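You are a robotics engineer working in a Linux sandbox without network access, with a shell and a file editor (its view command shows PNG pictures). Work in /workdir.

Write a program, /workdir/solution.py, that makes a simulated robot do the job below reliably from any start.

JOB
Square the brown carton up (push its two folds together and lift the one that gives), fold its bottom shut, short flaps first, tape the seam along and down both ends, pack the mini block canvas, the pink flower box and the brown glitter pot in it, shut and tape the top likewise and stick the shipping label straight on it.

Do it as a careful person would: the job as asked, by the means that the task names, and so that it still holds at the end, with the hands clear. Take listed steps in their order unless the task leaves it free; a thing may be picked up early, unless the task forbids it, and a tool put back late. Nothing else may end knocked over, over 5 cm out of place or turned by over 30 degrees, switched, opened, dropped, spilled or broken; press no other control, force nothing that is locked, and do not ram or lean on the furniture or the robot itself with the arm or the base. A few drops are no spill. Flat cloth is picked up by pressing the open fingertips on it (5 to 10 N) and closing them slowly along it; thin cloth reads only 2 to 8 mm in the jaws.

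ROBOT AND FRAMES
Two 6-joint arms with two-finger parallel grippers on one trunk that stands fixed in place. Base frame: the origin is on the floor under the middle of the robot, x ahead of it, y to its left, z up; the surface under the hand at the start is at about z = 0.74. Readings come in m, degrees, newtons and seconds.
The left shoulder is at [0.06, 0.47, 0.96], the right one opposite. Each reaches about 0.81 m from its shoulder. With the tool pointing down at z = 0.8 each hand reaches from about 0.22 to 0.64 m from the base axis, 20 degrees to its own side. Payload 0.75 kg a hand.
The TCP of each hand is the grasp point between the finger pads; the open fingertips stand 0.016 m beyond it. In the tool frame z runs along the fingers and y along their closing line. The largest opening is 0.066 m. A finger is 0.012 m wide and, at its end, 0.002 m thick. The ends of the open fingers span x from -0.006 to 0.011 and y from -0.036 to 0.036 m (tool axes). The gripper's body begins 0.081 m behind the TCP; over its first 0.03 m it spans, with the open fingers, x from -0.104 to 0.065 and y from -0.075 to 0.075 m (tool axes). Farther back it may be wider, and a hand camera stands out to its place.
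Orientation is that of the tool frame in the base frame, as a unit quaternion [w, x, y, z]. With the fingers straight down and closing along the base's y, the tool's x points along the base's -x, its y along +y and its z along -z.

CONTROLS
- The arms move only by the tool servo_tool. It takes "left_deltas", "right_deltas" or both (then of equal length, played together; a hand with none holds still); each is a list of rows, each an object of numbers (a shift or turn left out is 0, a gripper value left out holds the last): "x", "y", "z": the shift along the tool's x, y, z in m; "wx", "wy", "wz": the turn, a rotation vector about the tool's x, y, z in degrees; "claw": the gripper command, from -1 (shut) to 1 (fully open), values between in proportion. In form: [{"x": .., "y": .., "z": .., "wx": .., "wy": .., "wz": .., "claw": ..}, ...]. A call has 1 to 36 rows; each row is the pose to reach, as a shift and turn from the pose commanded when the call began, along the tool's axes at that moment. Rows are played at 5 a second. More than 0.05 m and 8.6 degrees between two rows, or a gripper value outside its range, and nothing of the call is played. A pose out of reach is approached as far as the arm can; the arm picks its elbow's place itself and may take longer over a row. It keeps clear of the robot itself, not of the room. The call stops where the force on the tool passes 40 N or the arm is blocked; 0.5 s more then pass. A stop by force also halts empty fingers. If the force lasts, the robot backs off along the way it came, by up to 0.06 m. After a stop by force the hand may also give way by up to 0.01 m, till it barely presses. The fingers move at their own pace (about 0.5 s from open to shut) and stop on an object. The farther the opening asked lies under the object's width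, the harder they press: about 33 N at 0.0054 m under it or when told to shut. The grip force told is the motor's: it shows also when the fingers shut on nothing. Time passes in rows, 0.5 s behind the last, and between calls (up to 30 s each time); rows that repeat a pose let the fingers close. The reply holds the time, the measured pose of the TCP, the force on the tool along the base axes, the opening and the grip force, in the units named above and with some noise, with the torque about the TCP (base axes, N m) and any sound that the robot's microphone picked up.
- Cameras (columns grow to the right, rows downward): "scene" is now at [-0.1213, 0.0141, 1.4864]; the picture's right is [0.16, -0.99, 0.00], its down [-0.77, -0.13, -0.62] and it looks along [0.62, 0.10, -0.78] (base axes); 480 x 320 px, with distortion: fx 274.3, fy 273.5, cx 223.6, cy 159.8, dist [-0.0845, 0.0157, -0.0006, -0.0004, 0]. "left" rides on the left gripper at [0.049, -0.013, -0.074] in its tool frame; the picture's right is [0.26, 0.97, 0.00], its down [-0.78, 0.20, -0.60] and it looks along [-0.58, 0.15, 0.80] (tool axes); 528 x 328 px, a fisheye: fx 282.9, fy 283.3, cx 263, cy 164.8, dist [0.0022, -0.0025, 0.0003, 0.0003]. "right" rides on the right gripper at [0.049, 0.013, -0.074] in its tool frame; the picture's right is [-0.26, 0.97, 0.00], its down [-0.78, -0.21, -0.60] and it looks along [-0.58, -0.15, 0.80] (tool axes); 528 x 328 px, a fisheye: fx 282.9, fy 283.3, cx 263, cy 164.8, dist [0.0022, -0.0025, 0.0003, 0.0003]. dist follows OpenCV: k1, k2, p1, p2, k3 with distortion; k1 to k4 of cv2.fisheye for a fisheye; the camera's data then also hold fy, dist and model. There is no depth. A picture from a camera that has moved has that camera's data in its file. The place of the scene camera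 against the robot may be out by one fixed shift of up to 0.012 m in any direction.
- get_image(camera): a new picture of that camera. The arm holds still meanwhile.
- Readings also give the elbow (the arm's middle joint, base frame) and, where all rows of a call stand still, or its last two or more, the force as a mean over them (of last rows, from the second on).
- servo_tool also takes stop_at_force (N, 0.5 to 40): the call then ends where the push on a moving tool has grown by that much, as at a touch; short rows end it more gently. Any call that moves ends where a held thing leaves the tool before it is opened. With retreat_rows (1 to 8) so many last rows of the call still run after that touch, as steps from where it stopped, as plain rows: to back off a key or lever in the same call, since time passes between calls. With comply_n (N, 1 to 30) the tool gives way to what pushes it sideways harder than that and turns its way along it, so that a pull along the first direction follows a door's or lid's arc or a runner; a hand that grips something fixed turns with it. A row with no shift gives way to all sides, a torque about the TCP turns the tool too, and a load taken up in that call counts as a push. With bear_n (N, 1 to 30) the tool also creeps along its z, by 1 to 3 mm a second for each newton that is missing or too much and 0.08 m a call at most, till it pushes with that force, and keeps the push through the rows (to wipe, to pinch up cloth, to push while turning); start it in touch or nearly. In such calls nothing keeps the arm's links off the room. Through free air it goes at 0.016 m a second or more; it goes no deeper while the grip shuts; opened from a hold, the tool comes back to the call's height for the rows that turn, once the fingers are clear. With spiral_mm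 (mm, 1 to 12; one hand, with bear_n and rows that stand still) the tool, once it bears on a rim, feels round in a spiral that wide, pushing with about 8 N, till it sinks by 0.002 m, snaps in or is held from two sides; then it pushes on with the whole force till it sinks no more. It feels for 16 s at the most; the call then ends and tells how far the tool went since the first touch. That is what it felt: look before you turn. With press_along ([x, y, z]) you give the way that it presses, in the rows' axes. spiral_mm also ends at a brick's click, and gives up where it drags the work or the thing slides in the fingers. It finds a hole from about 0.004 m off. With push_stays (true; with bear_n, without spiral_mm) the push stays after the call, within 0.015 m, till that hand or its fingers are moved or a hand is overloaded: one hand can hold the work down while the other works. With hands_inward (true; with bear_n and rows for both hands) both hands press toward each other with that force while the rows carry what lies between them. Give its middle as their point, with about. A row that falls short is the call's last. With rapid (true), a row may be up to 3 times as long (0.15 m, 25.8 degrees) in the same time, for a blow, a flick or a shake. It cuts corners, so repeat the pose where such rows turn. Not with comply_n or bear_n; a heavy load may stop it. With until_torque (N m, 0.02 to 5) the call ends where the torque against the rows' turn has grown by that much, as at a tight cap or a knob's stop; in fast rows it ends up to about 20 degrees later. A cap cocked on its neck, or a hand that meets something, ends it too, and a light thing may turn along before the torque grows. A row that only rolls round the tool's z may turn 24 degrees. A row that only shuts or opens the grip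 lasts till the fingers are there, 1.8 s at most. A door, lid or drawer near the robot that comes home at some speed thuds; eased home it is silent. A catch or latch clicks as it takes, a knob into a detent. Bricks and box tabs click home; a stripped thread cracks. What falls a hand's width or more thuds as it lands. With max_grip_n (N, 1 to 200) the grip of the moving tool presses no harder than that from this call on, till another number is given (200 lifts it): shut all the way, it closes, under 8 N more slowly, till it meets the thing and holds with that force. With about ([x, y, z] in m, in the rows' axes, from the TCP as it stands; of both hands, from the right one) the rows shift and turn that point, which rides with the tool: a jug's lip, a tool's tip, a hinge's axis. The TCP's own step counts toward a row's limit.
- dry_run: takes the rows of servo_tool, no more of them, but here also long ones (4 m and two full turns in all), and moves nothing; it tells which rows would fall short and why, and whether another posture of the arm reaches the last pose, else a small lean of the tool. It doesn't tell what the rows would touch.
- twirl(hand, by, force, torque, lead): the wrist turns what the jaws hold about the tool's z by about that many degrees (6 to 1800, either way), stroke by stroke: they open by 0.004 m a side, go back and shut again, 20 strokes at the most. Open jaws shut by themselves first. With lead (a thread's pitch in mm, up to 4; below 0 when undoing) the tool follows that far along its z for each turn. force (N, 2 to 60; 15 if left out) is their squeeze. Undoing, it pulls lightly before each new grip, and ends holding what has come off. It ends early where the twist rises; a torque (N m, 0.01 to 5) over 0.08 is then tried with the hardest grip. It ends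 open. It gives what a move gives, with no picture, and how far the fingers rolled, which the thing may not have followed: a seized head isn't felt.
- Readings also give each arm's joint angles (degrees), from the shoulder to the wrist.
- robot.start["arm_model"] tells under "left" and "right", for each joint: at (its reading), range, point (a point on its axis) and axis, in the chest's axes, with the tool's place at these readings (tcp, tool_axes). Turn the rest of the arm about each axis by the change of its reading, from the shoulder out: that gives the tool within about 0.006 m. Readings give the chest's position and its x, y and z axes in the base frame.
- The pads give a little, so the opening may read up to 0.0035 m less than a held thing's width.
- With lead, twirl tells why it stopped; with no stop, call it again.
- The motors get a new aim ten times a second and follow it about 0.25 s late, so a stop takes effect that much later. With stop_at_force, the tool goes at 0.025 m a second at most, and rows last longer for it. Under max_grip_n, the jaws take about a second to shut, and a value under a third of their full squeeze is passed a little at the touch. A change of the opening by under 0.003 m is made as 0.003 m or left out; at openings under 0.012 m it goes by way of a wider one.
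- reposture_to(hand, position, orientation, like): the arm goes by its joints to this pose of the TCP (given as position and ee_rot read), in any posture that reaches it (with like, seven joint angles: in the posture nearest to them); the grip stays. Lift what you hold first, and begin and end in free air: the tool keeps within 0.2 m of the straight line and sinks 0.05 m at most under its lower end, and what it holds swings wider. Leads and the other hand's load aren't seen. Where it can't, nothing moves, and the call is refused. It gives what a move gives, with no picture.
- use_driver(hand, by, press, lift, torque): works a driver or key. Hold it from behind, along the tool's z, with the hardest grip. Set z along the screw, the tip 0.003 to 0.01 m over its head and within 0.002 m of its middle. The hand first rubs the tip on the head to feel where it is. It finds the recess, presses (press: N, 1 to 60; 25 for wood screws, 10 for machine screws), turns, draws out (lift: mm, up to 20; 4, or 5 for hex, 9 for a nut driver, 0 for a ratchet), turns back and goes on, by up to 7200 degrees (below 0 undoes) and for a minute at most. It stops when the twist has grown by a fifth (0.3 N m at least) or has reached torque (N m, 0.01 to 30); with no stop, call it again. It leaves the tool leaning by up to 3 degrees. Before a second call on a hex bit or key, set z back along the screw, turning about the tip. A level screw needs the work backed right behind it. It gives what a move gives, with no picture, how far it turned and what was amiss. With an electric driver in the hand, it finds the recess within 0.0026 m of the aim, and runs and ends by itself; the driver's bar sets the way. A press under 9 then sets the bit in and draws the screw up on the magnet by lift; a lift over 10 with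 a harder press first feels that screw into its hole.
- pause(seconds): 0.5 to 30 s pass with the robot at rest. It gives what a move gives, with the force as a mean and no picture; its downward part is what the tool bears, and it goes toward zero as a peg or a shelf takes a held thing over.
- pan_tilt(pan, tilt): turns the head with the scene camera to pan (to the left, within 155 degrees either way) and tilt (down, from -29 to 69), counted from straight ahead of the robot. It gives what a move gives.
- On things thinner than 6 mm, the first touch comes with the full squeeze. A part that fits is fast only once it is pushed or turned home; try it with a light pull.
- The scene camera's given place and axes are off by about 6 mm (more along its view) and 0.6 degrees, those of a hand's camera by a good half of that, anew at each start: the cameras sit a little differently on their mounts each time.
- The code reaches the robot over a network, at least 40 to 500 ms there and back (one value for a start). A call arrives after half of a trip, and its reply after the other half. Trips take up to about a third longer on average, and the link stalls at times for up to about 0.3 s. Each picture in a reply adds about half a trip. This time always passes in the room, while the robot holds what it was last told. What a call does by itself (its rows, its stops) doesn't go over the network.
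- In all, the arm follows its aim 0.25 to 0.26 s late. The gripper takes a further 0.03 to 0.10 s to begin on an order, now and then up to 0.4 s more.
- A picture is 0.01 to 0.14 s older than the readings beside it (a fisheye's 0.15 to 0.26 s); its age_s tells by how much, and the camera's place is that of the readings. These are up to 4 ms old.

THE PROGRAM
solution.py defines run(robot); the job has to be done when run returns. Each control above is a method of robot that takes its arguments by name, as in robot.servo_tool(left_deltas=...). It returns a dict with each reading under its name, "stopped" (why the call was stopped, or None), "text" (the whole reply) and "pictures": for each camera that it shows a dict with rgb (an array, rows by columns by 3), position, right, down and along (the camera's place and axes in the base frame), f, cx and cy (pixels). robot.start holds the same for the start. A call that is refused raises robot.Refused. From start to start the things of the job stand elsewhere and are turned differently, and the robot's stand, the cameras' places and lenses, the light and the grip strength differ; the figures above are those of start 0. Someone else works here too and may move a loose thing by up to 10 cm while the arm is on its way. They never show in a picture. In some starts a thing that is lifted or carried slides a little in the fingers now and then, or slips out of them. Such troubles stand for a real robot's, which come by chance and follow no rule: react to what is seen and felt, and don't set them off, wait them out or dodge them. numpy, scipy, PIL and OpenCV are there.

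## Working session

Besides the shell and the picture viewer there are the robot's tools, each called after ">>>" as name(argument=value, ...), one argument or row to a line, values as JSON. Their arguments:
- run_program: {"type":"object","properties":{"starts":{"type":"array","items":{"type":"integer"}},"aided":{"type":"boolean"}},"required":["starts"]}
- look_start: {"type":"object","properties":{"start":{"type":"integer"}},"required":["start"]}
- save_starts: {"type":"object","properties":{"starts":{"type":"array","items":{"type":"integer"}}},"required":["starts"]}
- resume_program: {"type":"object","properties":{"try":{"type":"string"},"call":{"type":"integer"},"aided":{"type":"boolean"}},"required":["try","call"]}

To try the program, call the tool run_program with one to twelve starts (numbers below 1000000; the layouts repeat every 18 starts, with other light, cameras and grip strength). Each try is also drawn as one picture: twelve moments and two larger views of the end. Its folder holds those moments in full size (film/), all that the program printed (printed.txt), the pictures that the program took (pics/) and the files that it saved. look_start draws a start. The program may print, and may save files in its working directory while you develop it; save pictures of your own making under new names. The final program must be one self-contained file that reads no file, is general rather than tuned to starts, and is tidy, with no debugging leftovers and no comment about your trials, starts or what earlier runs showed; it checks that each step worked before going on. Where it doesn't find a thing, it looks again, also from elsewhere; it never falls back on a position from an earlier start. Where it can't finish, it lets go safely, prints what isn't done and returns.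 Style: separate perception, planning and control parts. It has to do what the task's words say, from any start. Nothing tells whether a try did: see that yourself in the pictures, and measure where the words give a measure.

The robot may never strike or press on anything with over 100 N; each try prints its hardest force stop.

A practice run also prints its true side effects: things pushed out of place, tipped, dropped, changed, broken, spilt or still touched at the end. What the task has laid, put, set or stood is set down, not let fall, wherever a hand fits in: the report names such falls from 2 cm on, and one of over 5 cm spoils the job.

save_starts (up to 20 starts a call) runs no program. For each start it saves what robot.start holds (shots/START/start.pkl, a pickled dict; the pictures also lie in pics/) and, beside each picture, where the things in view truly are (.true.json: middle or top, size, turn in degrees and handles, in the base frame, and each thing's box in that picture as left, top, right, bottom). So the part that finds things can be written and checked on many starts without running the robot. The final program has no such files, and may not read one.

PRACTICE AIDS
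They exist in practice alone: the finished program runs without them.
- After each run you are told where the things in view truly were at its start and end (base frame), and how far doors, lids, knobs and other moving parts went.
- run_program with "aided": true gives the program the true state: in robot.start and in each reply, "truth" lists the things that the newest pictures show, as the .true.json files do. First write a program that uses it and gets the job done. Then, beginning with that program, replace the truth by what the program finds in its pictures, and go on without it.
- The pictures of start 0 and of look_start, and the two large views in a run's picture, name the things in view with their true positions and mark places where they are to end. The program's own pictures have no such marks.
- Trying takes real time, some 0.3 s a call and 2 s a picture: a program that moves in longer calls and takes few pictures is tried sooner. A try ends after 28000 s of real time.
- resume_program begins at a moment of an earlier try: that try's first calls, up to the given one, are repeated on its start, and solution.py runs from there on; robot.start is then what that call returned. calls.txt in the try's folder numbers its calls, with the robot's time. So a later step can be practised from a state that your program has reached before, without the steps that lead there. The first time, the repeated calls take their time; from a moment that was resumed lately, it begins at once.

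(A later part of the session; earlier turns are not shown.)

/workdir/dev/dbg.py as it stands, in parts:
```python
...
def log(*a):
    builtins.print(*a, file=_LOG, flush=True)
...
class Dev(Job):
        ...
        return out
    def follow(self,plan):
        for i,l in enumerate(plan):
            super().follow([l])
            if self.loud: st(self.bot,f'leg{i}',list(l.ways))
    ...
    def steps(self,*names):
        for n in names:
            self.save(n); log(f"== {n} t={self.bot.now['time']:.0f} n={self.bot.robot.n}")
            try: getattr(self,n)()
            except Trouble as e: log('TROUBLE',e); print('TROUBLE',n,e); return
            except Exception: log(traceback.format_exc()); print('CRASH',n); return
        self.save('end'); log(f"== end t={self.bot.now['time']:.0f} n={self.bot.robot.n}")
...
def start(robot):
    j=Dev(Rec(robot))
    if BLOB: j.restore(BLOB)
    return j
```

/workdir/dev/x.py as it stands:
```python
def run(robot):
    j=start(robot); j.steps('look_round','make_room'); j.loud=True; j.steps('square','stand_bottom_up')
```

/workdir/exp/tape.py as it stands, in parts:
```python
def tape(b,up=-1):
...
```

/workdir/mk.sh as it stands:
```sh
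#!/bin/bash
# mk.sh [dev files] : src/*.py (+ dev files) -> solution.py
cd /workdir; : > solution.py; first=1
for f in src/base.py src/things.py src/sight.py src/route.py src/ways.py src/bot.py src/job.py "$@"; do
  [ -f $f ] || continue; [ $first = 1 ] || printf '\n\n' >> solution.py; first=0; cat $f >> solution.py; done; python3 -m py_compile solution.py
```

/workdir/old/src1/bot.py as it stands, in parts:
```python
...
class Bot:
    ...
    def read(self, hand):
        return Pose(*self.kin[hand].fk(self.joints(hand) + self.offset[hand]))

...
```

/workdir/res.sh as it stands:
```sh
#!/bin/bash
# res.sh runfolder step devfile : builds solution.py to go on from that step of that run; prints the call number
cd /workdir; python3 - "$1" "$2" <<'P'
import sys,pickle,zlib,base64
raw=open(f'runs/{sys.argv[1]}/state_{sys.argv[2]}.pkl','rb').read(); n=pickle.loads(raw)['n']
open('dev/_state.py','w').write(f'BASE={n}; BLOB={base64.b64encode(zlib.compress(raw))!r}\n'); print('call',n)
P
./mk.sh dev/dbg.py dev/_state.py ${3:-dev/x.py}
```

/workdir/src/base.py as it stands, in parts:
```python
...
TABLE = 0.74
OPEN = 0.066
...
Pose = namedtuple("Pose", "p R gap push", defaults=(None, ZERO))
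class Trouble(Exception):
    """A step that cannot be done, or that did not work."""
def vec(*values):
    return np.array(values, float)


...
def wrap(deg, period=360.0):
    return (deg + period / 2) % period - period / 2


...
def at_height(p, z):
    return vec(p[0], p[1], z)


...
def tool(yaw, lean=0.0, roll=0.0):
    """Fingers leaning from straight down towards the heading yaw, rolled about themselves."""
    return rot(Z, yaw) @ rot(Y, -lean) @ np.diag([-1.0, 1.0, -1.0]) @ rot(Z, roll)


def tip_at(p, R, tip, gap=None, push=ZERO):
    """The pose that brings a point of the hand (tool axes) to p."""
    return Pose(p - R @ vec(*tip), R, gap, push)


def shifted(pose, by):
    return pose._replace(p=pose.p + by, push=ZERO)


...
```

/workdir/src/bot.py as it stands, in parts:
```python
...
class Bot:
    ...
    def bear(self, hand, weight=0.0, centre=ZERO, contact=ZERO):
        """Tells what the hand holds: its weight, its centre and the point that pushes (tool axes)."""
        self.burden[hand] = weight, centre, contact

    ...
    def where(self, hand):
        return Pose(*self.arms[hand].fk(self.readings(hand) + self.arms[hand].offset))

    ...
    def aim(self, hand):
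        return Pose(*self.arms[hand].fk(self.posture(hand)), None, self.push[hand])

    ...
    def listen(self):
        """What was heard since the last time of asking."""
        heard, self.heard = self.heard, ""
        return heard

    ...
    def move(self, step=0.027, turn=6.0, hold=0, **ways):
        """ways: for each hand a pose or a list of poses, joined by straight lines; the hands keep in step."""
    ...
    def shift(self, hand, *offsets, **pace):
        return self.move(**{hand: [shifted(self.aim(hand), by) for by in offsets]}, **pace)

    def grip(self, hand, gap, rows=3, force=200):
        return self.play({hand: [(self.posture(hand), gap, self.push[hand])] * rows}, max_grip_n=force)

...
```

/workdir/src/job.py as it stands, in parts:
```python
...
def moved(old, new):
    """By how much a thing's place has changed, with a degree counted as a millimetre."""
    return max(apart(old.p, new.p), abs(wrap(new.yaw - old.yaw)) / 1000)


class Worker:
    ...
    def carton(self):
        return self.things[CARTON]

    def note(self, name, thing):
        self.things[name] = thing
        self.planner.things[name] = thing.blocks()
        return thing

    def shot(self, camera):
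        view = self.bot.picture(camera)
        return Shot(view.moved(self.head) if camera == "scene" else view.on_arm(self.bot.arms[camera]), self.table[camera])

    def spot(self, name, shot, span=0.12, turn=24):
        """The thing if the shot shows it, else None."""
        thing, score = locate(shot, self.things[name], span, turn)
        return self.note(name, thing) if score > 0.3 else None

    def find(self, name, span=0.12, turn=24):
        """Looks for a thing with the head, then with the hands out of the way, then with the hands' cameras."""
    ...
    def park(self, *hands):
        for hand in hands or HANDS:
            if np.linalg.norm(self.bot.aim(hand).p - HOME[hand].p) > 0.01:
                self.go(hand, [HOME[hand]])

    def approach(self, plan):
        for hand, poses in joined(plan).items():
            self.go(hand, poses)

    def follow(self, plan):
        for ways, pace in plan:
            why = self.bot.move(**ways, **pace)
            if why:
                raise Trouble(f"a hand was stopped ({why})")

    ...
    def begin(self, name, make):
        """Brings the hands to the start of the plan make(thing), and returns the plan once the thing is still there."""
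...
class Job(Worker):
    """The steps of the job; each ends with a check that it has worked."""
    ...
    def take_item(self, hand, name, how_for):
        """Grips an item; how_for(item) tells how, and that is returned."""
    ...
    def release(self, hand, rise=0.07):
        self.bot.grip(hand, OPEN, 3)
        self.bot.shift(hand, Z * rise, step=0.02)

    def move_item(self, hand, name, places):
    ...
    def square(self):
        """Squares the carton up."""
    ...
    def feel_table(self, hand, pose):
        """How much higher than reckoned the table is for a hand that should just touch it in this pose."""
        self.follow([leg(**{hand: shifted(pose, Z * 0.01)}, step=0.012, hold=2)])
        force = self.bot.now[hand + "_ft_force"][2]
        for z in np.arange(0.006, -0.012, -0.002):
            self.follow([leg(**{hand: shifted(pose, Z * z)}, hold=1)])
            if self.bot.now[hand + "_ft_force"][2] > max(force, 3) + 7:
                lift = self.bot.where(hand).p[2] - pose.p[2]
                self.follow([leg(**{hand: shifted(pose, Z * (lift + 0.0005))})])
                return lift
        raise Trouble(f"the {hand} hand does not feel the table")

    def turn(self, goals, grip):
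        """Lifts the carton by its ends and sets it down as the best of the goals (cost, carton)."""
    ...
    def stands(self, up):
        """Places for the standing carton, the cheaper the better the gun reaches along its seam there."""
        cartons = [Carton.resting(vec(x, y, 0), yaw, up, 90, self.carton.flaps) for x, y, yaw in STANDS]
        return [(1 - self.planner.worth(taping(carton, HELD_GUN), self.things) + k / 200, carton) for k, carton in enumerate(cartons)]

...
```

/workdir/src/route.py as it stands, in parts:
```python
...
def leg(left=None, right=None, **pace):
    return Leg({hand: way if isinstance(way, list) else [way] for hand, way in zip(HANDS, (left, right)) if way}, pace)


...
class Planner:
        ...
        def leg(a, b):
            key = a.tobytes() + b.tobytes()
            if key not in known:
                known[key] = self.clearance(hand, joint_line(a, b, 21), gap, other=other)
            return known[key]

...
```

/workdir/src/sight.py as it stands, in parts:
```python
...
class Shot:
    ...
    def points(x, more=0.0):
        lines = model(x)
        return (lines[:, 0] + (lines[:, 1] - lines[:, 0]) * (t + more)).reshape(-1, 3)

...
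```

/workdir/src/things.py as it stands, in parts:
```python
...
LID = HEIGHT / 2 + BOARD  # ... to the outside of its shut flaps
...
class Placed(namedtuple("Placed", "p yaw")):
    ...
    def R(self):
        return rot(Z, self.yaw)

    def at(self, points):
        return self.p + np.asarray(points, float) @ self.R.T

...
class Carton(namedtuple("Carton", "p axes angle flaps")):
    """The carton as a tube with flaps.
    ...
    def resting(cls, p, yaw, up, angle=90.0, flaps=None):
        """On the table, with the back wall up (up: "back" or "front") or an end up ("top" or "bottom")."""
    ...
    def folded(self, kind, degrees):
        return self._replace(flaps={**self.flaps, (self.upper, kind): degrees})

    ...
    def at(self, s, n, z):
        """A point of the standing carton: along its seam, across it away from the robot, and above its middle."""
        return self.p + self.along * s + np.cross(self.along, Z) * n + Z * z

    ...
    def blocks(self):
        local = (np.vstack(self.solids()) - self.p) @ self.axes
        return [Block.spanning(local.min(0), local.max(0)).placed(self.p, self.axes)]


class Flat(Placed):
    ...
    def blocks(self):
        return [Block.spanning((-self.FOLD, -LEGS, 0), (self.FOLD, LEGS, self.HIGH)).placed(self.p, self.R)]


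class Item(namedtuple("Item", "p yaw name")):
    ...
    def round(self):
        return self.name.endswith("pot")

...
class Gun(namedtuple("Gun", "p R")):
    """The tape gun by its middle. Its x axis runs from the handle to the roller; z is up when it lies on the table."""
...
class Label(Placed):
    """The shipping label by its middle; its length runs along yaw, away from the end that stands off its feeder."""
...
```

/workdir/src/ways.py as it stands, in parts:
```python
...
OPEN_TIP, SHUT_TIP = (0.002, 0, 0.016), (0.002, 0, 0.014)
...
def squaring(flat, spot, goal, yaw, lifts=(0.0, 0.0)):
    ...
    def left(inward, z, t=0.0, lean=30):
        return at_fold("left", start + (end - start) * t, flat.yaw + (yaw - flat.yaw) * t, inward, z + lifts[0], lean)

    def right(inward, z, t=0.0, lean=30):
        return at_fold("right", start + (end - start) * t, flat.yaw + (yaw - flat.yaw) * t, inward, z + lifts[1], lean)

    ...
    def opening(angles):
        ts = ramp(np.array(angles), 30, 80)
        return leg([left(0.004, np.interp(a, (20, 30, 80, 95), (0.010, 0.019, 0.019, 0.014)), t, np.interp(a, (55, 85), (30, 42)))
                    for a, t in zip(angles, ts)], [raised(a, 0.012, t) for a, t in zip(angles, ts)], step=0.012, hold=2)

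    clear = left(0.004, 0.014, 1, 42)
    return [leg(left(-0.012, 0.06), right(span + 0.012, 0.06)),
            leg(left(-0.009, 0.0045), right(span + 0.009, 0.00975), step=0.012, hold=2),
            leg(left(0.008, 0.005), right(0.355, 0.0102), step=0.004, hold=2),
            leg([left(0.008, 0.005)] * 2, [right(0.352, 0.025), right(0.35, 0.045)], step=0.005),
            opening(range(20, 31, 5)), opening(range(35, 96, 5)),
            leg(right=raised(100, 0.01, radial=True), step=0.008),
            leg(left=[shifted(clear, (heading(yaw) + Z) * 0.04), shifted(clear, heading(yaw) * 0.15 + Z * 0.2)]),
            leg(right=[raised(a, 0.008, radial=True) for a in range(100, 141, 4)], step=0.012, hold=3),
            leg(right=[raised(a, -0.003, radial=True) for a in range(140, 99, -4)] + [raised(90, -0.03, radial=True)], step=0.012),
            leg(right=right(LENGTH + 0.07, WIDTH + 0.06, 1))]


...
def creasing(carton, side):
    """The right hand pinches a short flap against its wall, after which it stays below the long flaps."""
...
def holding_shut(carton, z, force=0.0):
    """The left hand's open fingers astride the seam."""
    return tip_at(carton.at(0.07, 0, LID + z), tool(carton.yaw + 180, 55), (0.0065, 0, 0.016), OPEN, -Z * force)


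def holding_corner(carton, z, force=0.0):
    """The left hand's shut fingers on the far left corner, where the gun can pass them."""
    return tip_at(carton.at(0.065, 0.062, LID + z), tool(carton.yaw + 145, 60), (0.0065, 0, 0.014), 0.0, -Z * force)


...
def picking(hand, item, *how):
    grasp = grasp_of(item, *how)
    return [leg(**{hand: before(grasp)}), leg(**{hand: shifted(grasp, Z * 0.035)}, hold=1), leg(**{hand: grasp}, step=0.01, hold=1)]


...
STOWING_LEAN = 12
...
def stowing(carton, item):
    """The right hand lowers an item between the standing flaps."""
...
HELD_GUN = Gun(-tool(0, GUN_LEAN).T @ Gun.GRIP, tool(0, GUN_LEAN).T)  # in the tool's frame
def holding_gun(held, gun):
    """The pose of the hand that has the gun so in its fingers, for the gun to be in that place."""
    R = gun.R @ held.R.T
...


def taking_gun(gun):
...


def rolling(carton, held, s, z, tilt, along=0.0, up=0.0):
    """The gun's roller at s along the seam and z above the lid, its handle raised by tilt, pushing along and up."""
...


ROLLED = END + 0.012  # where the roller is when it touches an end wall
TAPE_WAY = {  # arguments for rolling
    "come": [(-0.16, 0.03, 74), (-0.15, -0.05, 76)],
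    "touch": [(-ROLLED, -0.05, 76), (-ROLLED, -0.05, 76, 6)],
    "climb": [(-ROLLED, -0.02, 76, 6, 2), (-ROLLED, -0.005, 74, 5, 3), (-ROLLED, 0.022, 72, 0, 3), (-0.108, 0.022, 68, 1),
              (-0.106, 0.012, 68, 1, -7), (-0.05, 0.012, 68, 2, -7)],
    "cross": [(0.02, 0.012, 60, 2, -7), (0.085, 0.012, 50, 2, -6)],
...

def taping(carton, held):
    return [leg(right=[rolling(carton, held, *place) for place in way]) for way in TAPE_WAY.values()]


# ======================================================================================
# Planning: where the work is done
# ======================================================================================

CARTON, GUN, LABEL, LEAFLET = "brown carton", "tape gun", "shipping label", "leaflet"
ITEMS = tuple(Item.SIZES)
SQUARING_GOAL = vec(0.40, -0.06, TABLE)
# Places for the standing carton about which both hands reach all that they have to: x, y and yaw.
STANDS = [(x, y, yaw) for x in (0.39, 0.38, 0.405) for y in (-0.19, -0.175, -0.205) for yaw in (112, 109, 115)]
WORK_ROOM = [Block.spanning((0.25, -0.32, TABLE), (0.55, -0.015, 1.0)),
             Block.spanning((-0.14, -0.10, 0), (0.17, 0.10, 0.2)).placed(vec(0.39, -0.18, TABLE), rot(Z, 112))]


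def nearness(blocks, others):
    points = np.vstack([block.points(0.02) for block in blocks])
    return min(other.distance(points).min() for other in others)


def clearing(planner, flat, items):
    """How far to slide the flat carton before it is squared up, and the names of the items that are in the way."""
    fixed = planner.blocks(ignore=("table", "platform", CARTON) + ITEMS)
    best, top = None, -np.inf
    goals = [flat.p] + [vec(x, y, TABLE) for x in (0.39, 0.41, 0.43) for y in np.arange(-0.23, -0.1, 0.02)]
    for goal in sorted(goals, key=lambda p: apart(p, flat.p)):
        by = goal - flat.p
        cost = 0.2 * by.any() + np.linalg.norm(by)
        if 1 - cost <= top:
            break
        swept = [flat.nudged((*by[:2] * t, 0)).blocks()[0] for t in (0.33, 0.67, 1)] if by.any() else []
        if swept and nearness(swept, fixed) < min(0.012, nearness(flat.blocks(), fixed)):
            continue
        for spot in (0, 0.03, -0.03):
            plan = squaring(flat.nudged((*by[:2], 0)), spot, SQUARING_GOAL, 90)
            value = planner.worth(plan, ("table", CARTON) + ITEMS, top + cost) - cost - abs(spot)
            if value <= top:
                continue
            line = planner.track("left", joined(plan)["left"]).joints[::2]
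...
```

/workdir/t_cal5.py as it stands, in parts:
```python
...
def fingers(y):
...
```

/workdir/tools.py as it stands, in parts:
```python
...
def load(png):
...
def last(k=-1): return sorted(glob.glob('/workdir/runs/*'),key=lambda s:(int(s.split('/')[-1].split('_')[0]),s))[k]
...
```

```bash
cd /workdir && cat exp/e34.py; echo ----; cat exp/pack.py; echo ----; cat runs/070_start9/log.txt | cut -c1-200 | tail -32; ls runs/070_start9/pics | tail -14
```

```text
def lab(b,*cams):
    for c in cams:
        b.look(c); t=truth(b,'shipping label'); print('    ',c,t and {k:v for k,v in t.items() if k not in('name','box')})
def run(robot):
    b=mkbot(robot); robot=b.robot
    b.expect=(vec(.396,-.193,.797),np.column_stack([heading(112),np.cross(Z,heading(112)),Z]))
    c,M=truebox(b); a=level(M); o=vec(c[0],c[1],.856)
    b.approach(left=[campose('left',o+a*.26+Z*.06,o+a*.11-Z*.04)],right=[campose('right',o-a*.24+Z*.08,o-a*.11-Z*.04)]); b.look('left'); b.look('right'); park(b,'right')
    e=vec(.488,.176,.815); R=tool(0,75,90)
    P=lambda d,g,z=0: tip(e+X*d+Z*z,R,(.002,0,.014),claw_for(g))
    b.approach(left=[P(-.04,.025,.05),P(.015,.025)]); b.move(left=P(-.02,.025),hold=1); st(b,'before',['left']); lab(b,'left')
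    b.move(left=P(.016,.025),step=.008,hold=2); st(b,'in',['left']); lab(b,'left')
    b.grip('left',-1,4,max_grip_n=200); st(b,'shut',['left']); lab(b,'left')
    for d,z in ((0,.005),(-.03,.01),(-.09,.02),(-.11,.1)):
        b.move(left=P(d,0,z),step=.008,hold=1); st(b,d,['left']); lab(b,'left')
    lab(b,'scene')
----
ITEM={'mini block canvas':(.056,.035),'pink flower box':(.052,.034),'brown glitter pot':(.052,.04)}
def trueitem(b,name,cam):
    if fake(b): return b.items[name]
    for c in (cam,'scene'):
        b.look(c); t=truth(b,name)
        if t: print('    ',name,t['centre'],t['yaw'],t['tilt']); return np.array(t['centre']),t['yaw']+90
def best(b,h,ways):
    m=[b.posture(h,w)[1]-pen for w,pen in ways]; return ways[int(np.argmax(np.minimum(m,[15-p for _,p in ways])))][0]
def pick(b,h,name,yaw,lean,c):
    w,H=ITEM[name]; R=tool(yaw,lean); p=vec(c[0],c[1],.74+H-.004)
    b.approach(**{h:[Pose(p+Z*(.11 if h=='left' else .22),R,1),Pose(p,R)]}); b.move(**{h:Pose(p+Z*.035,R,1)},hold=1); st(b,'above',[h])
    b.move(**{h:Pose(p,R,1)},step=.01,hold=1); b.grip(h,-1,7,max_grip_n=8); st(b,'grip',[h])
    b.move(**{h:Pose(p+Z*.04,R)},step=.012); st(b,'up',[h]); trueitem(b,name,h)
    return p[2]
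def relay(b,name,spot,syaw):
    c,yaw=trueitem(b,name,'scene')
    if 'pot' in name: yaw=-40
    yaw=-50+wrap(yaw+50,180); lean=15 if np.linalg.norm(c[:2]-[.06,.47])<.55 else 25
    z=pick(b,'left',name,yaw,lean,c); R=tool(syaw,lean); p=vec(*spot[:2],z)
    b.move(left=[shifted(b.aim('left'),Z*.03),Pose(p+Z*.07,R)]); b.move(left=Pose(p,R),step=.01,hold=2); b.grip('left',1,3); b.move(left=Pose(p+Z*.1,R)); park(b,'left')
    if fake(b): b.items[name]=(p,syaw)
def stow(b,name,tilt,base,lean=12):
    c,yaw=trueitem(b,name,'scene'); w,H=ITEM[name]
    if 'pot' in name: yaw=23
    o,M=truebox(b); a=level(M); f=np.cross(a,Z); o=vec(o[0],o[1],0)
    pick(b,'right',name,23+wrap(yaw-23,180),lean,c)
    R=rot(a,tilt)@tool(bearing(a),lean); t=math.radians(abs(tilt))
    z=base+(H-.004)*math.cos(t)+w/2*math.sin(t)
    rail=-R[:,2]*.0875; p=o-f*(rail@f)-a*.004+Z*z
    b.move(right=Pose(b.aim('right').p*vec(1,1,0)+Z*.99,b.aim('right').R)); b.move(right=Pose(p*vec(1,1,0)+Z*.99,R),hold=1); truebox(b)
    b.move(right=Pose(p*vec(1,1,0)+Z*.88,R),step=.015,hold=1); st(b,'rim',['right']); truebox(b)
    b.move(right=Pose(p+Z*.02,R),step=.01,hold=1); st(b,'in',['right']); truebox(b)
    b.move(right=Pose(p,R),step=.005,hold=2); st(b,'down',['right'])
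    b.grip('right',1,4); b.move(right=Pose(p*vec(1,1,0)+Z*.99,R),step=.015); trueitem(b,name,'right'); truebox(b)
----
    box [ 0.396 -0.193  0.797] a [-0.374  0.928  0.   ] u [0.001 0.    1.   ] res 0.0012  btf=90 bw=91 ftf=90 ltf=94 lw=89 rtf=94 rw=89 []
[over] t=699.5 n=3 | l p[ 0.368 -0.126  0.958] e[ 1. -0. -3.] r[0.2 0.1 0.1] F[-3.9  9.8  2.4] g0.0 | r p[ 0.353 -0.284  0.945] e[ 0. -2. -2.] r[-0.4  0.2 -0.8] F[-1.3 -2.   2.8] g0.0657 
     right {'centre': [0.385, -0.172, 0.927], 'yaw': -158.0, 'tilt': 35, 'foot_top_z': [0.897, 0.957]}
     scene {'centre': [0.385, -0.172, 0.927], 'yaw': -158.0, 'tilt': 35, 'foot_top_z': [0.897, 0.957]}
[0.07] t=701.9 n=6 | l p[ 0.373 -0.149  0.926] e[-3. -0. -4.] r[ 0.7 -0.3 -0.1] F[-3.1 10.6  4.9] g0.0 
     right {'centre': [0.39, -0.195, 0.895], 'yaw': -158.0, 'tilt': 36, 'foot_top_z': [0.865, 0.925]}
[0.055] t=703.5 n=8 | l p[ 0.374 -0.151  0.912] e[-3. -2. -3.] r[ 0.3 -0.5 -0.3] F[0.7 1.2 3.9] g0.0 
     right {'centre': [0.39, -0.198, 0.883], 'yaw': -159.0, 'tilt': 33, 'foot_top_z': [0.854, 0.911]}
[0.04] t=705.1 n=10 | l p[ 0.372 -0.147  0.898] e[-2. -2. -3.] r[ 0.5 -0.3 -0.2] F[ 1.6 -2.6  4.4] g0.0 
     right {'centre': [0.389, -0.197, 0.876], 'yaw': -159.0, 'tilt': 24, 'foot_top_z': [0.854, 0.897]}
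[0.025] t=706.6 n=12 | l p[ 0.371 -0.142  0.882] e[-2. -1. -4.] r[ 0.3 -0.3 -0.6] F[-0.3 -0.3  2.8] g0.0 
     right {'centre': [0.389, -0.195, 0.868], 'yaw': -159.0, 'tilt': 13, 'foot_top_z': [0.854, 0.881]}
[0.012] t=708.2 n=14 | l p[ 0.372 -0.141  0.872] e[-1. -1. -2.] r[ 0.3 -0.3 -0.3] F[-3.3 10.   5.7] g0.0 
     right {'centre': [0.39, -0.193, 0.863], 'yaw': -159.0, 'tilt': 1, 'foot_top_z': [0.854, 0.871]}
[0.005] t=709.5 n=16 | l p[ 0.372 -0.141  0.872] e[-1. -2.  5.] r[-0.1 -0.4 -0. ] F[-1.7  9.6  8.7] g0.0 
     right {'centre': [0.391, -0.194, 0.862], 'yaw': -158.0, 'tilt': 1, 'foot_top_z': [0.854, 0.871]}
     right {'centre': [0.39, -0.193, 0.858], 'yaw': -158.0, 'tilt': 0, 'foot_top_z': [0.854, 0.862]}
     right {'centre': [0.38, -0.166, 0.858], 'yaw': -157.0, 'tilt': 3, 'foot_top_z': [0.854, 0.862]}
     right {'centre': [0.38, -0.166, 0.855], 'yaw': -157.0, 'tilt': 0, 'foot_top_z': [0.854, 0.855]}
     scene {'centre': [0.38, -0.166, 0.855], 'yaw': -157.0, 'tilt': 0, 'foot_top_z': [0.854, 0.855]}
452_right.json
452_right.png
454_right.json
454_right.png
456_right.json
456_right.png
458_right.json
458_right.png
460_right.json
460_right.png
462_right.json
462_right.png
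463_scene.json
463_scene.png
```

View /workdir/start0/pics/000_scene.png

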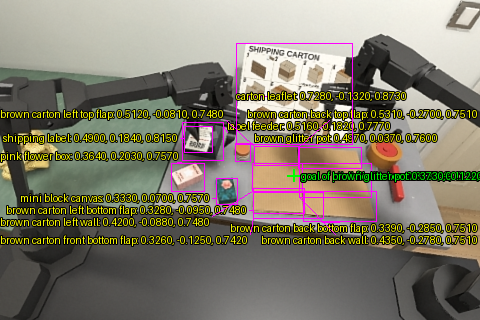

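```bash
cd /workdir && python3 - <<'P'
import re
s=open('src/ways.py').read()
s=s.replace('''leg(left(0.008, 0.005), right(0.355, 0.0102), step=0.004, hold=2),
            leg([left(0.008, 0.005)] * 2,''','''leg(left(0.008, 0.0035), right(0.355, 0.0085), step=0.004, hold=2),
            leg([left(0.008, 0.0035)] * 2,''')
s=s.replace('''def taping(carton, held):
    return [leg(right=[rolling(carton, held, *place) for place in way]) for way in TAPE_WAY.values()]
''','''def taping(carton, held):
    return [leg(right=[rolling(carton, held, *place) for place in way]) for way in TAPE_WAY.values()]


def laying_down(held, gun):
    pose = holding_gun(held, gun)
    return [leg(right=shifted(pose, Z * 0.08)), leg(right=shifted(pose, Z * 0.02), step=0.02), leg(right=pose, step=0.006, hold=2)]


LABEL_BITE = 0.018


def taking_label(label):
    """The left hand's fingers go above and below the free end of the label, and then draw it off its feeder."""
    def pose(inward, z=0.0, gap=None):
        return tip_at(label.at((inward - Label.HALF[0], 0, z)), tool(label.yaw, 74, 90), SHUT_TIP, gap)

    return [leg(left=pose(-0.05, 0.05, 0.025)), leg(left=pose(-0.02), hold=1), leg(left=pose(LABEL_BITE), step=0.008, hold=2),
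            leg(left=[pose(0, 0.005), pose(-0.03, 0.01), pose(-0.09, 0.02), pose(-0.1, 0.1)], step=0.008)]


def on_label(carton, s, z, force=0.0):
    """The right hand's fingertips on the lid, on both sides of the seam."""
    return tip_at(carton.at(s, 0, LID + z), tool(carton.yaw - 30, 20, -30), OPEN_TIP, 0.04, -Z * force)


def labelling(carton):
    """The left hand lays the label down, far end first; the right hand holds it while the left one lets go, and presses it on."""
    def pose(s, z, lean, gap=None):
        return tip_at(carton.at(s, 0, LID + z), tool(carton.yaw + 180, lean, 90), SHUT_TIP, gap)

    def dab(s):
        return [on_label(carton, s, 0.02), on_label(carton, s, 0.004), on_label(carton, s, -0.001, 7), on_label(carton, s, -0.001, 7)]

    return [leg(pose(0.05, 0.11, 70), on_label(carton, -0.1, 0.1)),
            leg(left=[pose(0.033, 0.07, 70), pose(0.033, 0.055, 70), pose(0.038, 0.04, 70), pose(0.042, 0.025, 68),
                      pose(0.044, 0.012, 65)], step=0.008, hold=1),
            leg(right=[on_label(carton, -0.045, 0.05)]), leg(right=dab(-0.04), step=0.008, hold=1),
            leg(left=[pose(0.044, 0.012, 65, 0.012)] * 3 + [pose(0.075, 0.012, 65), pose(0.12, 0.06, 65)], step=0.008),
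            leg(left=pose(0.2, 0.12, 65)),
            leg(right=[on_label(carton, -0.04, 0.02)] + dab(0) + [on_label(carton, 0, 0.02)] + dab(0.042), step=0.01),
            leg(right=[on_label(carton, 0.042, 0.02), on_label(carton, 0, 0.1)])]
''')
s+='''

def relays(planner, item):
    """Places where the left hand can leave an item for the right one: their cost, point and yaw."""
    places = [(vec(x, y, TABLE), yaw) for x in (0.335, 0.31, 0.36) for y in (0.015, 0.03, 0.0) for yaw in (15, 0)]
    worth = [planner.worth(picking("right", item._replace(p=p, yaw=yaw), 0, STOWING_LEAN), ITEMS) for p, yaw in places]
    return [(1 - value + k / 100, p, yaw) for k, (value, (p, yaw)) in enumerate(zip(worth, places)) if value > 0]
'''
open('src/ways.py','w').write(s)

s=open('src/job.py').read()
s=s.replace('''                lift = self.bot.where(hand).p[2] - pose.p[2]
                self.follow([leg(**{hand: shifted(pose, Z * (lift + 0.0005))})])
                return lift
''','''                return self.bot.where(hand).p[2] - pose.p[2]
''')
s=s.replace('''    def follow(self, plan):
        for ways, pace in plan:
            why = self.bot.move(**ways, **pace)
            if why:
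''','''    def follow(self, plan, lenient=False):
        """Takes the hands through the legs of a plan; if lenient, a leg is begun anew when something escapes the fingers."""
        for ways, pace in plan:
            for _ in range(4):
                why = self.bot.move(**ways, **pace)
                if not (lenient and why and "left the tool" in why):
                    break
            if why:
''')
s=s[:s.index('def run(robot):')].rstrip()+'''

    def lay_on_side(self):
        self.turn([(k / 100, Carton.resting(vec(x, y, 0), yaw, "front", 90, self.carton.flaps))
                   for k, (x, y, yaw) in enumerate(itertools.product((0.42, 0.405), (-0.19, -0.175), (98, 104)))], (0, 0.038))

    def stand_top_up(self):
        self.turn(self.stands("top"), (0.03, 0.04))

    def fold_short_flaps(self):
        self.follow(self.begin(CARTON, folding_short), lenient=True)
        self.note(CARTON, self.carton.folded("short", 70))
        self.park("left")
        for side in (-1, 1):
            self.follow(self.begin(CARTON, lambda carton: creasing(carton, side))[1:], lenient=True)
        self.note(CARTON, self.carton.folded("short", 95))

    def fold_long_flaps(self):
        self.follow(self.begin(CARTON, folding_long)[1:], lenient=True)
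        self.note(CARTON, self.carton.folded("long", 50))
        self.park("right")

    def hold_shut(self):
        def plan(carton):
            return [leg(left=holding_shut(carton, 0.1)), leg(left=holding_shut(carton, 0.055)),
                    leg(left=[holding_shut(carton, 0.02, 5), holding_shut(carton, 0, 13)], step=0.008, hold=2)]

        self.follow(self.begin(CARTON, plan))
        self.note(CARTON, self.carton.folded("long", 90))

    def carry_gun(self, held):
        """Takes note of how the gun lies in the right hand, or with None that it has left it."""
        self.held = held
        if held is None:
            self.bot.bear("right")
            self.planner.load["right"] = np.zeros((0, 3))
        else:
            self.bot.bear("right", Gun.WEIGHT, held.at(Gun.CENTRE), held.at(Gun.ROLLER))
            self.planner.load["right"] = np.vstack([block.points(0.03) for block in held.blocks()])
            self.planner.things.pop(GUN, None)

    def look_at_gun(self):
        self.carry_gun(gun_in_hand(self.held, self.bot.where("right"), self.shot("right"), self.shot("scene")))

    def take_gun(self):
        for _ in range(5):
            old = self.find(GUN, turn=60)
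            self.approach(taking_gun(old))
            gun = self.spot(GUN, self.shot("right"), 0.035, 12)
            if gun and moved(old, gun) < 0.02:
                self.gun_place = gun
                self.follow(taking_gun(gun)[1:])
                self.bot.grip("right", 0.0, 4)
                self.carry_gun(HELD_GUN)
                if not self.bot.shift("right", Z * 0.04, step=0.012, hold=1):
                    self.look_at_gun()
                    return
                self.carry_gun(None)
                self.release("right", 0.1)
            self.park("right")
        raise Trouble("the right hand gets no hold of the tape gun")

    def put_gun_back(self):
        plan = laying_down(self.held, self.gun_place)
        self.approach(plan)
        self.look_at_gun()
        plan = laying_down(self.held, self.gun_place)
        self.follow(plan[:2])
        self.carry_gun(None)
        self.follow(plan[2:])
        self.bot.grip("right", 0.053, 3)
        self.bot.shift("right", Z * 0.12)
        self.note(GUN, self.gun_place)
        self.park("right")
        self.find(GUN)

    def roll(self, places, step=0.006):
        """Takes the gun's roller through places; returns what was heard meanwhile."""
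        self.bot.listen()
        self.follow([leg(right=[rolling(self.carton, self.held, *place) for place in places], step=step, turn=4, hold=2)])
        return self.bot.listen()

    def lay_tape(self):
        self.find(CARTON, 0.04, 8)
        self.approach(taping(self.carton, self.held))
        self.roll(TAPE_WAY["come"], 0.015)
        self.look_at_gun()
        self.roll(TAPE_WAY["touch"])
        self.roll(TAPE_WAY["climb"])
        self.bot.shift("left", Z * 0.03, step=0.01)
        self.follow([leg(left=holding_corner(self.carton, 0.03))])
        self.roll(TAPE_WAY["cross"])
        self.look_at_gun()
        self.follow([leg(left=[holding_corner(self.carton, 0), holding_corner(self.carton, 0, 10)], step=0.008, hold=2)])
        self.roll(TAPE_WAY["round"])
        for force in range(3, 9):
            if "rip" in self.roll([(ROLLED, -0.008, 28, -force)]):
                break
        ends = [(z, 28, -force, -1) for z in (-0.018, -0.028, -0.038, -0.048, -0.055)] + [(-0.055, tilt, -force) for tilt in range(34, 59, 6)]
        if not any("snap" in self.roll([(ROLLED, *end)]) for end in ends):
            raise Trouble("the tape is not cut")
        self.roll(TAPE_WAY["leave"], 0.015)
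        self.bot.shift("left", Z * 0.025 + self.carton.along * 0.02, step=0.01)
        self.park("left")

    def pack(self):
        for name in ITEMS:
            self.move_item("left", name, relays(self.planner, self.things[name]))
            self.park("left")
            self.take_item("right", name, lambda item: (wrap(15 - item.yaw, 360 if item.round else 180) - 15 + 15 * (not item.round) * 0
                                                        if False else self.turn_for(item), STOWING_LEAN))
            self.planner.things.pop(name)
            plan = stowing(self.find(CARTON), self.things[name])
            self.follow([leg(right=shifted(self.bot.aim("right"), Z * 0.04), step=0.012),
                         leg(right=Pose(at_height(self.bot.aim("right").p, plan[0].ways["right"][0].p[2]), self.bot.aim("right").R))])
            self.follow(plan[:-1])
            self.bot.grip("right", OPEN, 4)
            self.follow(plan[-1:])
            self.park("right")

    @staticmethod
    def turn_for(item):
        return 15 - item.yaw if item.round else 180 * round((15 - item.yaw) / 180)

    def label(self):
        plan = self.begin(LABEL, taking_label)
        self.follow(plan[1:3])
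        self.bot.grip("left", 0.0, 4)
        self.follow(plan[3:])
        self.follow(self.begin(CARTON, labelling), lenient=True)
        self.park()


def run(robot):
    job = Job(robot)
'''
s=s.replace('''lambda item: (wrap(15 - item.yaw, 360 if item.round else 180) - 15 + 15 * (not item.round) * 0
                                                        if False else self.turn_for(item), STOWING_LEAN))''','''lambda item: (self.turn_for(item), STOWING_LEAN))''')
open('src/job.py','w').write(s)

s=open('dev/dbg.py').read()
s=s.replace('''    def follow(self,plan):
        for i,l in enumerate(plan):
            super().follow([l])''','''    def true_held(self):
        P=self.bot.where('right'); g=self.bot.robot.last.get('red tape gun')
        if not g: return None
        c=P.R.T@(g['centre']-P.p); d=P.R.T@(np.array(g['centre'])-g['handles'][0])
        return Gun(c,tool(0,math.degrees(math.atan2(d[2],-d[0]))).T)
    def look_at_gun(self):
        self.shot('right'); a=self.true_held(); self.shot('scene'); a=self.true_held() or a
        self.bot.robot.note('held',tuple(a),tuple(self.bot.where('right'))[:2])
        log('   gun lean',round(math.degrees(math.atan2(a.R[2,0],-a.R[0,0])),1),'grip',np.round((-a.R.T@a.p-Gun.GRIP)*1000)); self.carry_gun(a)
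    def roll(self,places,*a):
        h=super().roll(places,*a); P=self.bot.where('right'); c=self.carton; r=P.p+P.R@self.held.at(Gun.ROLLER)-c.at(0,0,LID)
        log('   roll',np.round(places[-1],3),'->',np.round(vec(r@c.along,r@np.cross(c.along,Z),r[2])*1000),np.round(self.bot.now['right_ft_force']),h.replace('heard: ',' ')); return h
    def follow(self,plan,**k):
        for i,l in enumerate(plan):
            super().follow([l],**k)''')
open('dev/dbg.py','w').write(s)
open('dev/x.py','w').write('''def run(robot):
    j=start(robot); j.loud=True
    j.steps('square','stand_bottom_up','fold_short_flaps','fold_long_flaps','hold_shut','take_gun','lay_tape','put_gun_back')
''')
P
./res.sh 074_start9 square
```

```text
call 53
```

>>> resume_program(
  try="074_start9",
  call=53,
  aided=true,
)

```text
start 9: the program ran to its end; ended at 398 s after 144 calls; force stops 0; side effects: none; picture: runs/075_start9/film.png
truly, at the start (base frame, m): brown carton middle [0.435, -0.09, 0.742], turned -90.0 degrees; mini block canvas middle [0.35, 0.1, 0.757], turned -87.0 degrees; brown carton inside top [0.385, -0.09, 0.823], turned -90.0 degrees; pink flower box middle [0.408, 0.21, 0.757], turned -159.0 degrees; brown glitter pot middle [0.517, 0.065, 0.76], turned 143.0 degrees; shipping label middle [0.545, 0.175, 0.815], turned -90.0 degrees; label feeder middle [0.571, 0.175, 0.777], turned -90.0 degrees; brown carton left bottom flap middle [0.343, -0.06, 0.748], turned to 0.0 degrees (shut 90.0, open 0.0); brown carton back bottom flap middle [0.339, -0.25, 0.751], turned to 0.0 degrees (shut 90.0, open 0.0); brown carton front bottom flap middle [0.339, -0.09, 0.742], turned to 0.0 degrees (shut 90.0, open 0.0); brown carton left wall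 middle [0.435, -0.06, 0.748], turned to 2.0 degrees (shut 90.0, open 0.0); brown carton back wall middle [0.435, -0.25, 0.751], turned to 178.0 degrees (shut 90.0, open 0.0); brown carton left top flap middle [0.527, -0.06, 0.748], turned to 0.0 degrees (shut 90.0, open 0.0); brown carton front top flap middle [0.531, -0.09, 0.742], turned to 0.0 degrees (shut 90.0, open 0.0); brown carton back top flap middle [0.531, -0.25, 0.751], turned to 0.0 degrees (shut 90.0, open 0.0)
truly, at the end (base frame, m): brown carton middle [0.308, -0.225, 0.876], turned -66.0 degrees; mini block canvas middle [0.348, 0.102, 0.757], turned -87.0 degrees; brown carton inside top [0.383, -0.193, 0.926], turned -66.0 degrees; pink flower box middle [0.408, 0.21, 0.757], turned -159.0 degrees; brown glitter pot middle [0.517, 0.065, 0.76], turned 143.0 degrees; shipping label middle [0.545, 0.175, 0.815], turned -90.0 degrees; brown carton right wall middle [0.429, -0.298, 0.876], turned to 88.0 degrees (shut 90.0, open 0.0); brown carton right bottom flap middle [0.414, -0.26, 0.922], turned to 98.2 degrees (shut 90.0, open 0.0); brown carton front bottom flap middle [0.346, -0.209, 0.932], turned to 90.4 degrees (shut 90.0, open 0.0); red tape gun middle [0.466, -0.507, 0.769], turned 9.0 degrees; brown carton right top flap middle [0.429, -0.298, 0.784], turned to 0.0 degrees (shut 90.0, open 0.0); brown carton back bottom flap middle [0.423, -0.181, 0.932], turned to 90.5 degrees (shut 90.0, open 0.0); brown carton front top flap middle [0.309, -0.225, 0.78], turned to 0.6 degrees (shut 90.0, open 0.0); label feeder middle [0.571, 0.175, 0.777], turned -90.0 degrees; brown carton left bottom flap middle [0.355, -0.13, 0.924], turned to 96.5 degrees (shut 90.0, open 0.0); brown carton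 back wall middle [0.46, -0.165, 0.876], turned to 92.0 degrees (shut 90.0, open 0.0)
truly, parts that move: brown carton left bottom flap turns from 90 (shut) to 0 (open) degrees: 0 at the start, 0 to 165.2 on the way, 96.5 at the end; brown carton back bottom flap turns from 90 (shut) to 0 (open) degrees: 0 at the start, 0 to 90.7 on the way, 90.5 at the end; brown carton front bottom flap turns from 90 (shut) to 0 (open) degrees: 0 at the start, 0 to 90.6 on the way, 90.4 at the end; brown carton left wall turns from 90 (shut) to 0 (open) degrees: 2 at the start, 2 to 135 on the way, 88 at the end; brown carton back wall turns from 90 (shut) to 0 (open) degrees: 178 at the start, 45 to 178 on the way, 92 at the end; brown carton left top flap turns from 90 (shut) to 0 (open) degrees: 0 at the start, 0 to 0 on the way, -0 at the end; brown carton front top flap turns from 90 (shut) to 0 (open) degrees: 0 at the start, 0 to 1 on the way, 0.6 at the end; brown carton back top flap turns from 90 (shut) to 0 (open) degrees: 0 at the start, 0 to 5.4 on the way, 2 at the end
```

```bash
cd /workdir
grep -v "^   \[leg" runs/075_start9/log.txt | cut -c1-170
```

```text
== square t=100 n=0
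   see n=1 carton [ 0.438 -0.17 ] 90 s0.93 err[ 3. -0.  0.] 0
   choose 0.89 [0.035, array([ 0.4 , -0.06,  0.74]), 90] 0s
   see n=2 carton [ 0.438 -0.17 ] 90 s0.93 err[ 3. -0.  0.] 0
   see n=5 carton [ 0.438 -0.17 ] 90 s0.90 err[ 3. -0.  0.] 0
   see n=30 carton [ 0.402 -0.188] 90 s0.73 err[ 2. -9.  2.] 1 tilt4 bw=99 lw=81
== stand_bottom_up t=151 n=30
   see n=31 carton [ 0.402 -0.187] 89 s0.71 err[ 3. -9.  2.] 1 tilt4 bw=99 lw=81
   choose 0.57 [[0.38, -0.205, 109], (0.035, 0), {'left': 6, 'right': 16}] 2s
   see n=32 carton [ 0.402 -0.187] 90 s0.71 err[ 2. -9.  2.] 2 tilt4 bw=99 lw=81
   see n=37 carton [ 0.403 -0.188] 90 s0.71 err[  2. -11.   3.] 1 tilt4 bw=99 lw=81
   see n=49 carton [ 0.379 -0.206] 109 s0.83 err[ 1. -1. -1.] 0 tilt0 bw=90 lw=90 rw=90
== fold_short_flaps t=196 n=49
   see n=50 carton [ 0.379 -0.206] 108 s0.84 err[ 1. -1. -1.] 0 tilt0 bw=90 lw=90 rw=90
   see n=53 carton [ 0.379 -0.206] 108 s0.79 err[ 1. -1. -1.] -0 tilt0 bw=90 lw=90 rw=90
   see n=60 carton [ 0.379 -0.202] 109 s0.82 err[ 3. -2. -1.] 1 tilt0 bw=91 lBf=77 lw=89 rBf=75
   see n=62 carton [ 0.379 -0.202] 109 s0.82 err[ 3. -2. -1.] 1 tilt0 bw=91 lBf=77 lw=89 rBf=75
   !! call 65 STOP stopped in row 9 (right hand): the held thing left the tool; the commanded pose is now the measured one
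   !! call 66 STOP stopped in row 9 (right hand): the held thing left the tool; the commanded pose is now the measured one
   !! call 67 STOP stopped in row 10 (right hand): the held thing left the tool; the commanded pose is now the measured one
   see n=70 carton [ 0.378 -0.211] 110 s0.82 err[ 4. -2. -1.] 1 tilt0 bw=92 lBf=77 lw=88 rBf=98
   see n=72 carton [ 0.377 -0.211] 110 s0.77 err[ 3. -2. -1.] 1 tilt0 bw=92 lBf=77 lw=88 rBf=98
   !! call 75 STOP stopped in row 9 (right hand): the held thing left the tool; the commanded pose is now the measured one
== fold_long_flaps t=265 n=77
   see n=78 carton [ 0.377 -0.204] 110 s0.76 err[ 4. -3. -1.] 2 tilt0 bw=92 lBf=98 lw=88 rBf=98
   see n=81 carton [ 0.378 -0.203] 109 s0.72 err[ 4. -2. -1.] 1 tilt0 bw=92 lBf=98 lw=88 rBf=98
== hold_shut t=285 n=86
   see n=87 carton [ 0.387 -0.198] 114 s0.86 err[ 3. -2. -1.] 2 tilt0 bBf=48 bw=92 fBf=46 lBf=97 lw=88 rBf=98
   see n=89 carton [ 0.387 -0.197] 114 s0.78 err[ 3. -2. -1.] 1 tilt0 bBf=48 bw=92 fBf=46 lBf=97 lw=88 rBf=98
== take_gun t=293 n=92
   see n=93 pe gun [ 0.467 -0.511] 10 s0.68 err[3. 0. 0.] -0
   see n=95 pe gun* [ 0.468 -0.51 ] 10 s0.71 err[4. 1. 0.] 0
   gun lean 36.1 grip [ 1. -0.  1.]
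== lay_tape t=305 n=101
   see n=102 carton [ 0.387 -0.196] 114 s0.73 err[ 3. -1. -1.] 1 tilt0 bBf=90 bw=92 fBf=90 lBf=97 lw=88 rw=88
   roll [-0.15 -0.05 76.  ] -> [-147.    4.  -49.] [ 0. -0.  2.] 
   gun lean 35.6 grip [-8.  3. -1.]
   roll [-0.126 -0.05  76.     6.   ] -> [-116.    4.  -49.] [-2. -7. -6.]  rip
   roll [-0.05   0.012 68.     2.    -7.   ] -> [-49.   1.  13.] [-3. -7.  2.]  rip, rip, rip
   roll [ 0.085  0.012 50.     2.    -6.   ] -> [93.  1.  9.] [ -3. -12.  -0.]  rip, rip, rip, rip rip
   gun lean 35.2 grip [-9.  0.  1.]
   roll [ 0.135 -0.008 30.   ] -> [135.  -1.  -8.] [ -1. -22.  -5.]  rip
   roll [ 0.126 -0.008 28.    -3.   ] -> [124.  -1.  -6.] [ 1. 29. -5.] 
   roll [ 0.126 -0.008 28.    -4.   ] -> [123.  -2.  -6.] [ 1. 25. -5.] 
   roll [ 0.126 -0.008 28.    -5.   ] -> [121.  -2.  -4.] [ 1. 17. -6.]  rip
   roll [ 0.126 -0.018 28.    -5.    -1.   ] -> [120.  -3.  -8.] [-2.  0. -1.] 
   roll [ 0.126 -0.028 28.    -5.    -1.   ] -> [118.  -2. -25.] [-2.  5.  0.]  rip
   roll [ 0.126 -0.038 28.    -5.    -1.   ] -> [119.  -4. -35.] [-3.  3. -1.]  rip
   roll [ 0.126 -0.048 28.    -5.    -1.   ] -> [119.  -3. -45.] [-2.  3.  0.] 
   roll [ 0.126 -0.055 28.    -5.    -1.   ] -> [118.  -4. -53.] [-2. -6. -1.] 
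   roll [ 0.126 -0.055 34.    -5.   ] -> [113.  -2. -49.] [-0. 25. -7.] 
   roll [ 0.126 -0.055 40.    -5.   ] -> [111.  -2. -49.] [-0. 19. -5.] 
   roll [ 0.126 -0.055 46.    -5.   ] -> [110.  -2. -49.] [-0. 20. -5.]  snap
   roll [-0.12  0.06 65.  ] -> [-120.    3.   61.] [8. 8. 1.] 
== put_gun_back t=379 n=133
   gun lean 35.3 grip [-10.   5.   0.]
   see n=144 pe gun [ 0.469 -0.507] 9 s0.68 err[ 3. -0.  0.] -0
== end t=398 n=144
```

View /workdir/runs/075_start9/film.png

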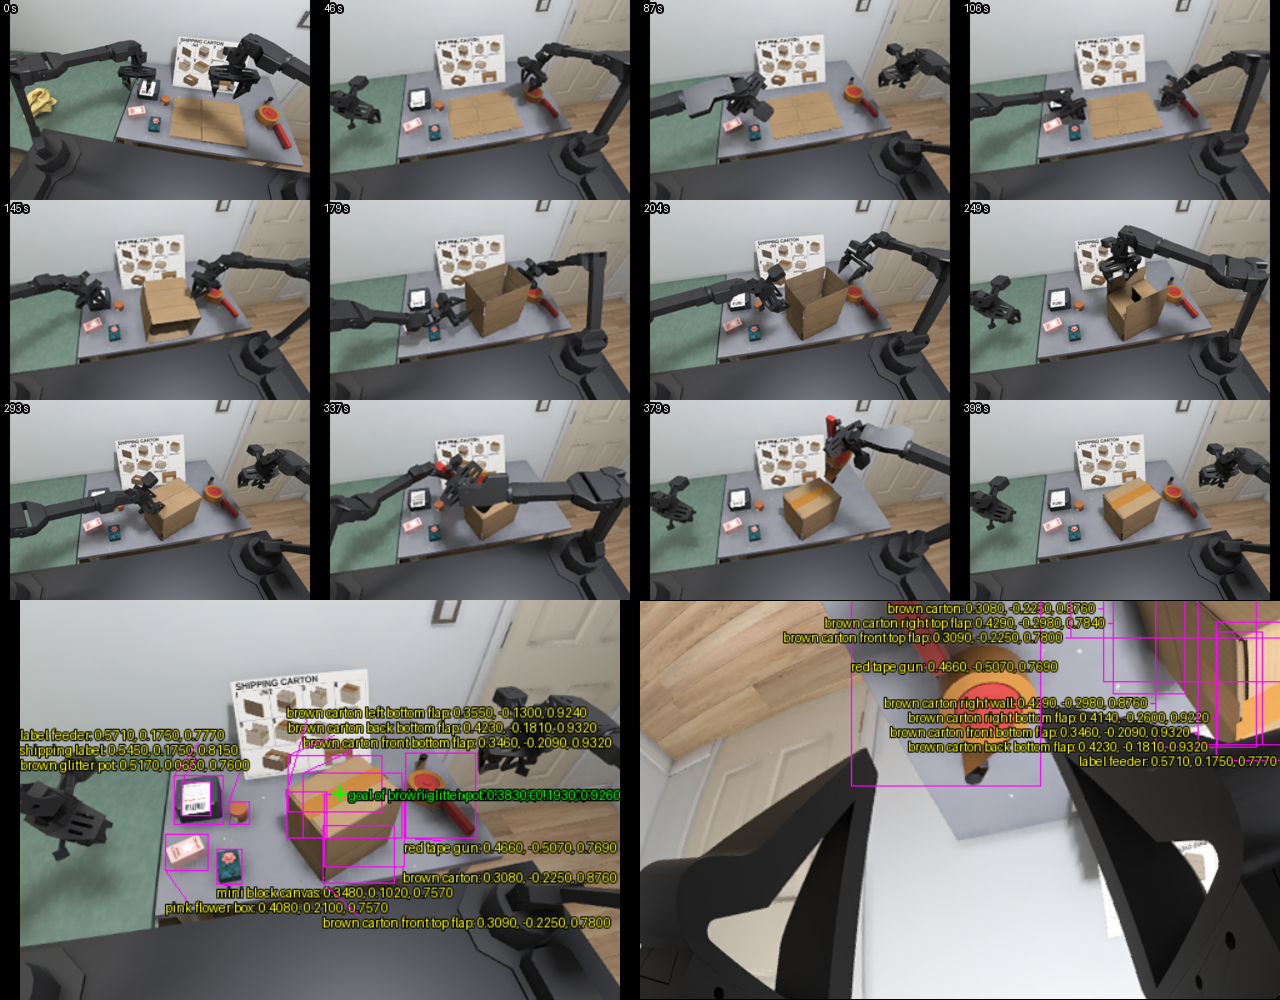

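```bash
cd /workdir && cat > dev/x.py <<'E'
def run(robot):
    j=start(robot); j.loud=True
    j.steps('lay_on_side','stand_top_up','pack','fold_short_flaps','fold_long_flaps','hold_shut','take_gun','lay_tape','put_gun_back','label')
E
./res.sh 075_start9 end; tail -3 runs/075_start9/calls.txt
```

```text
call 197
195 395.1 s servo_tool
196 398.1 s servo_tool
197 398.2 s get_image
```

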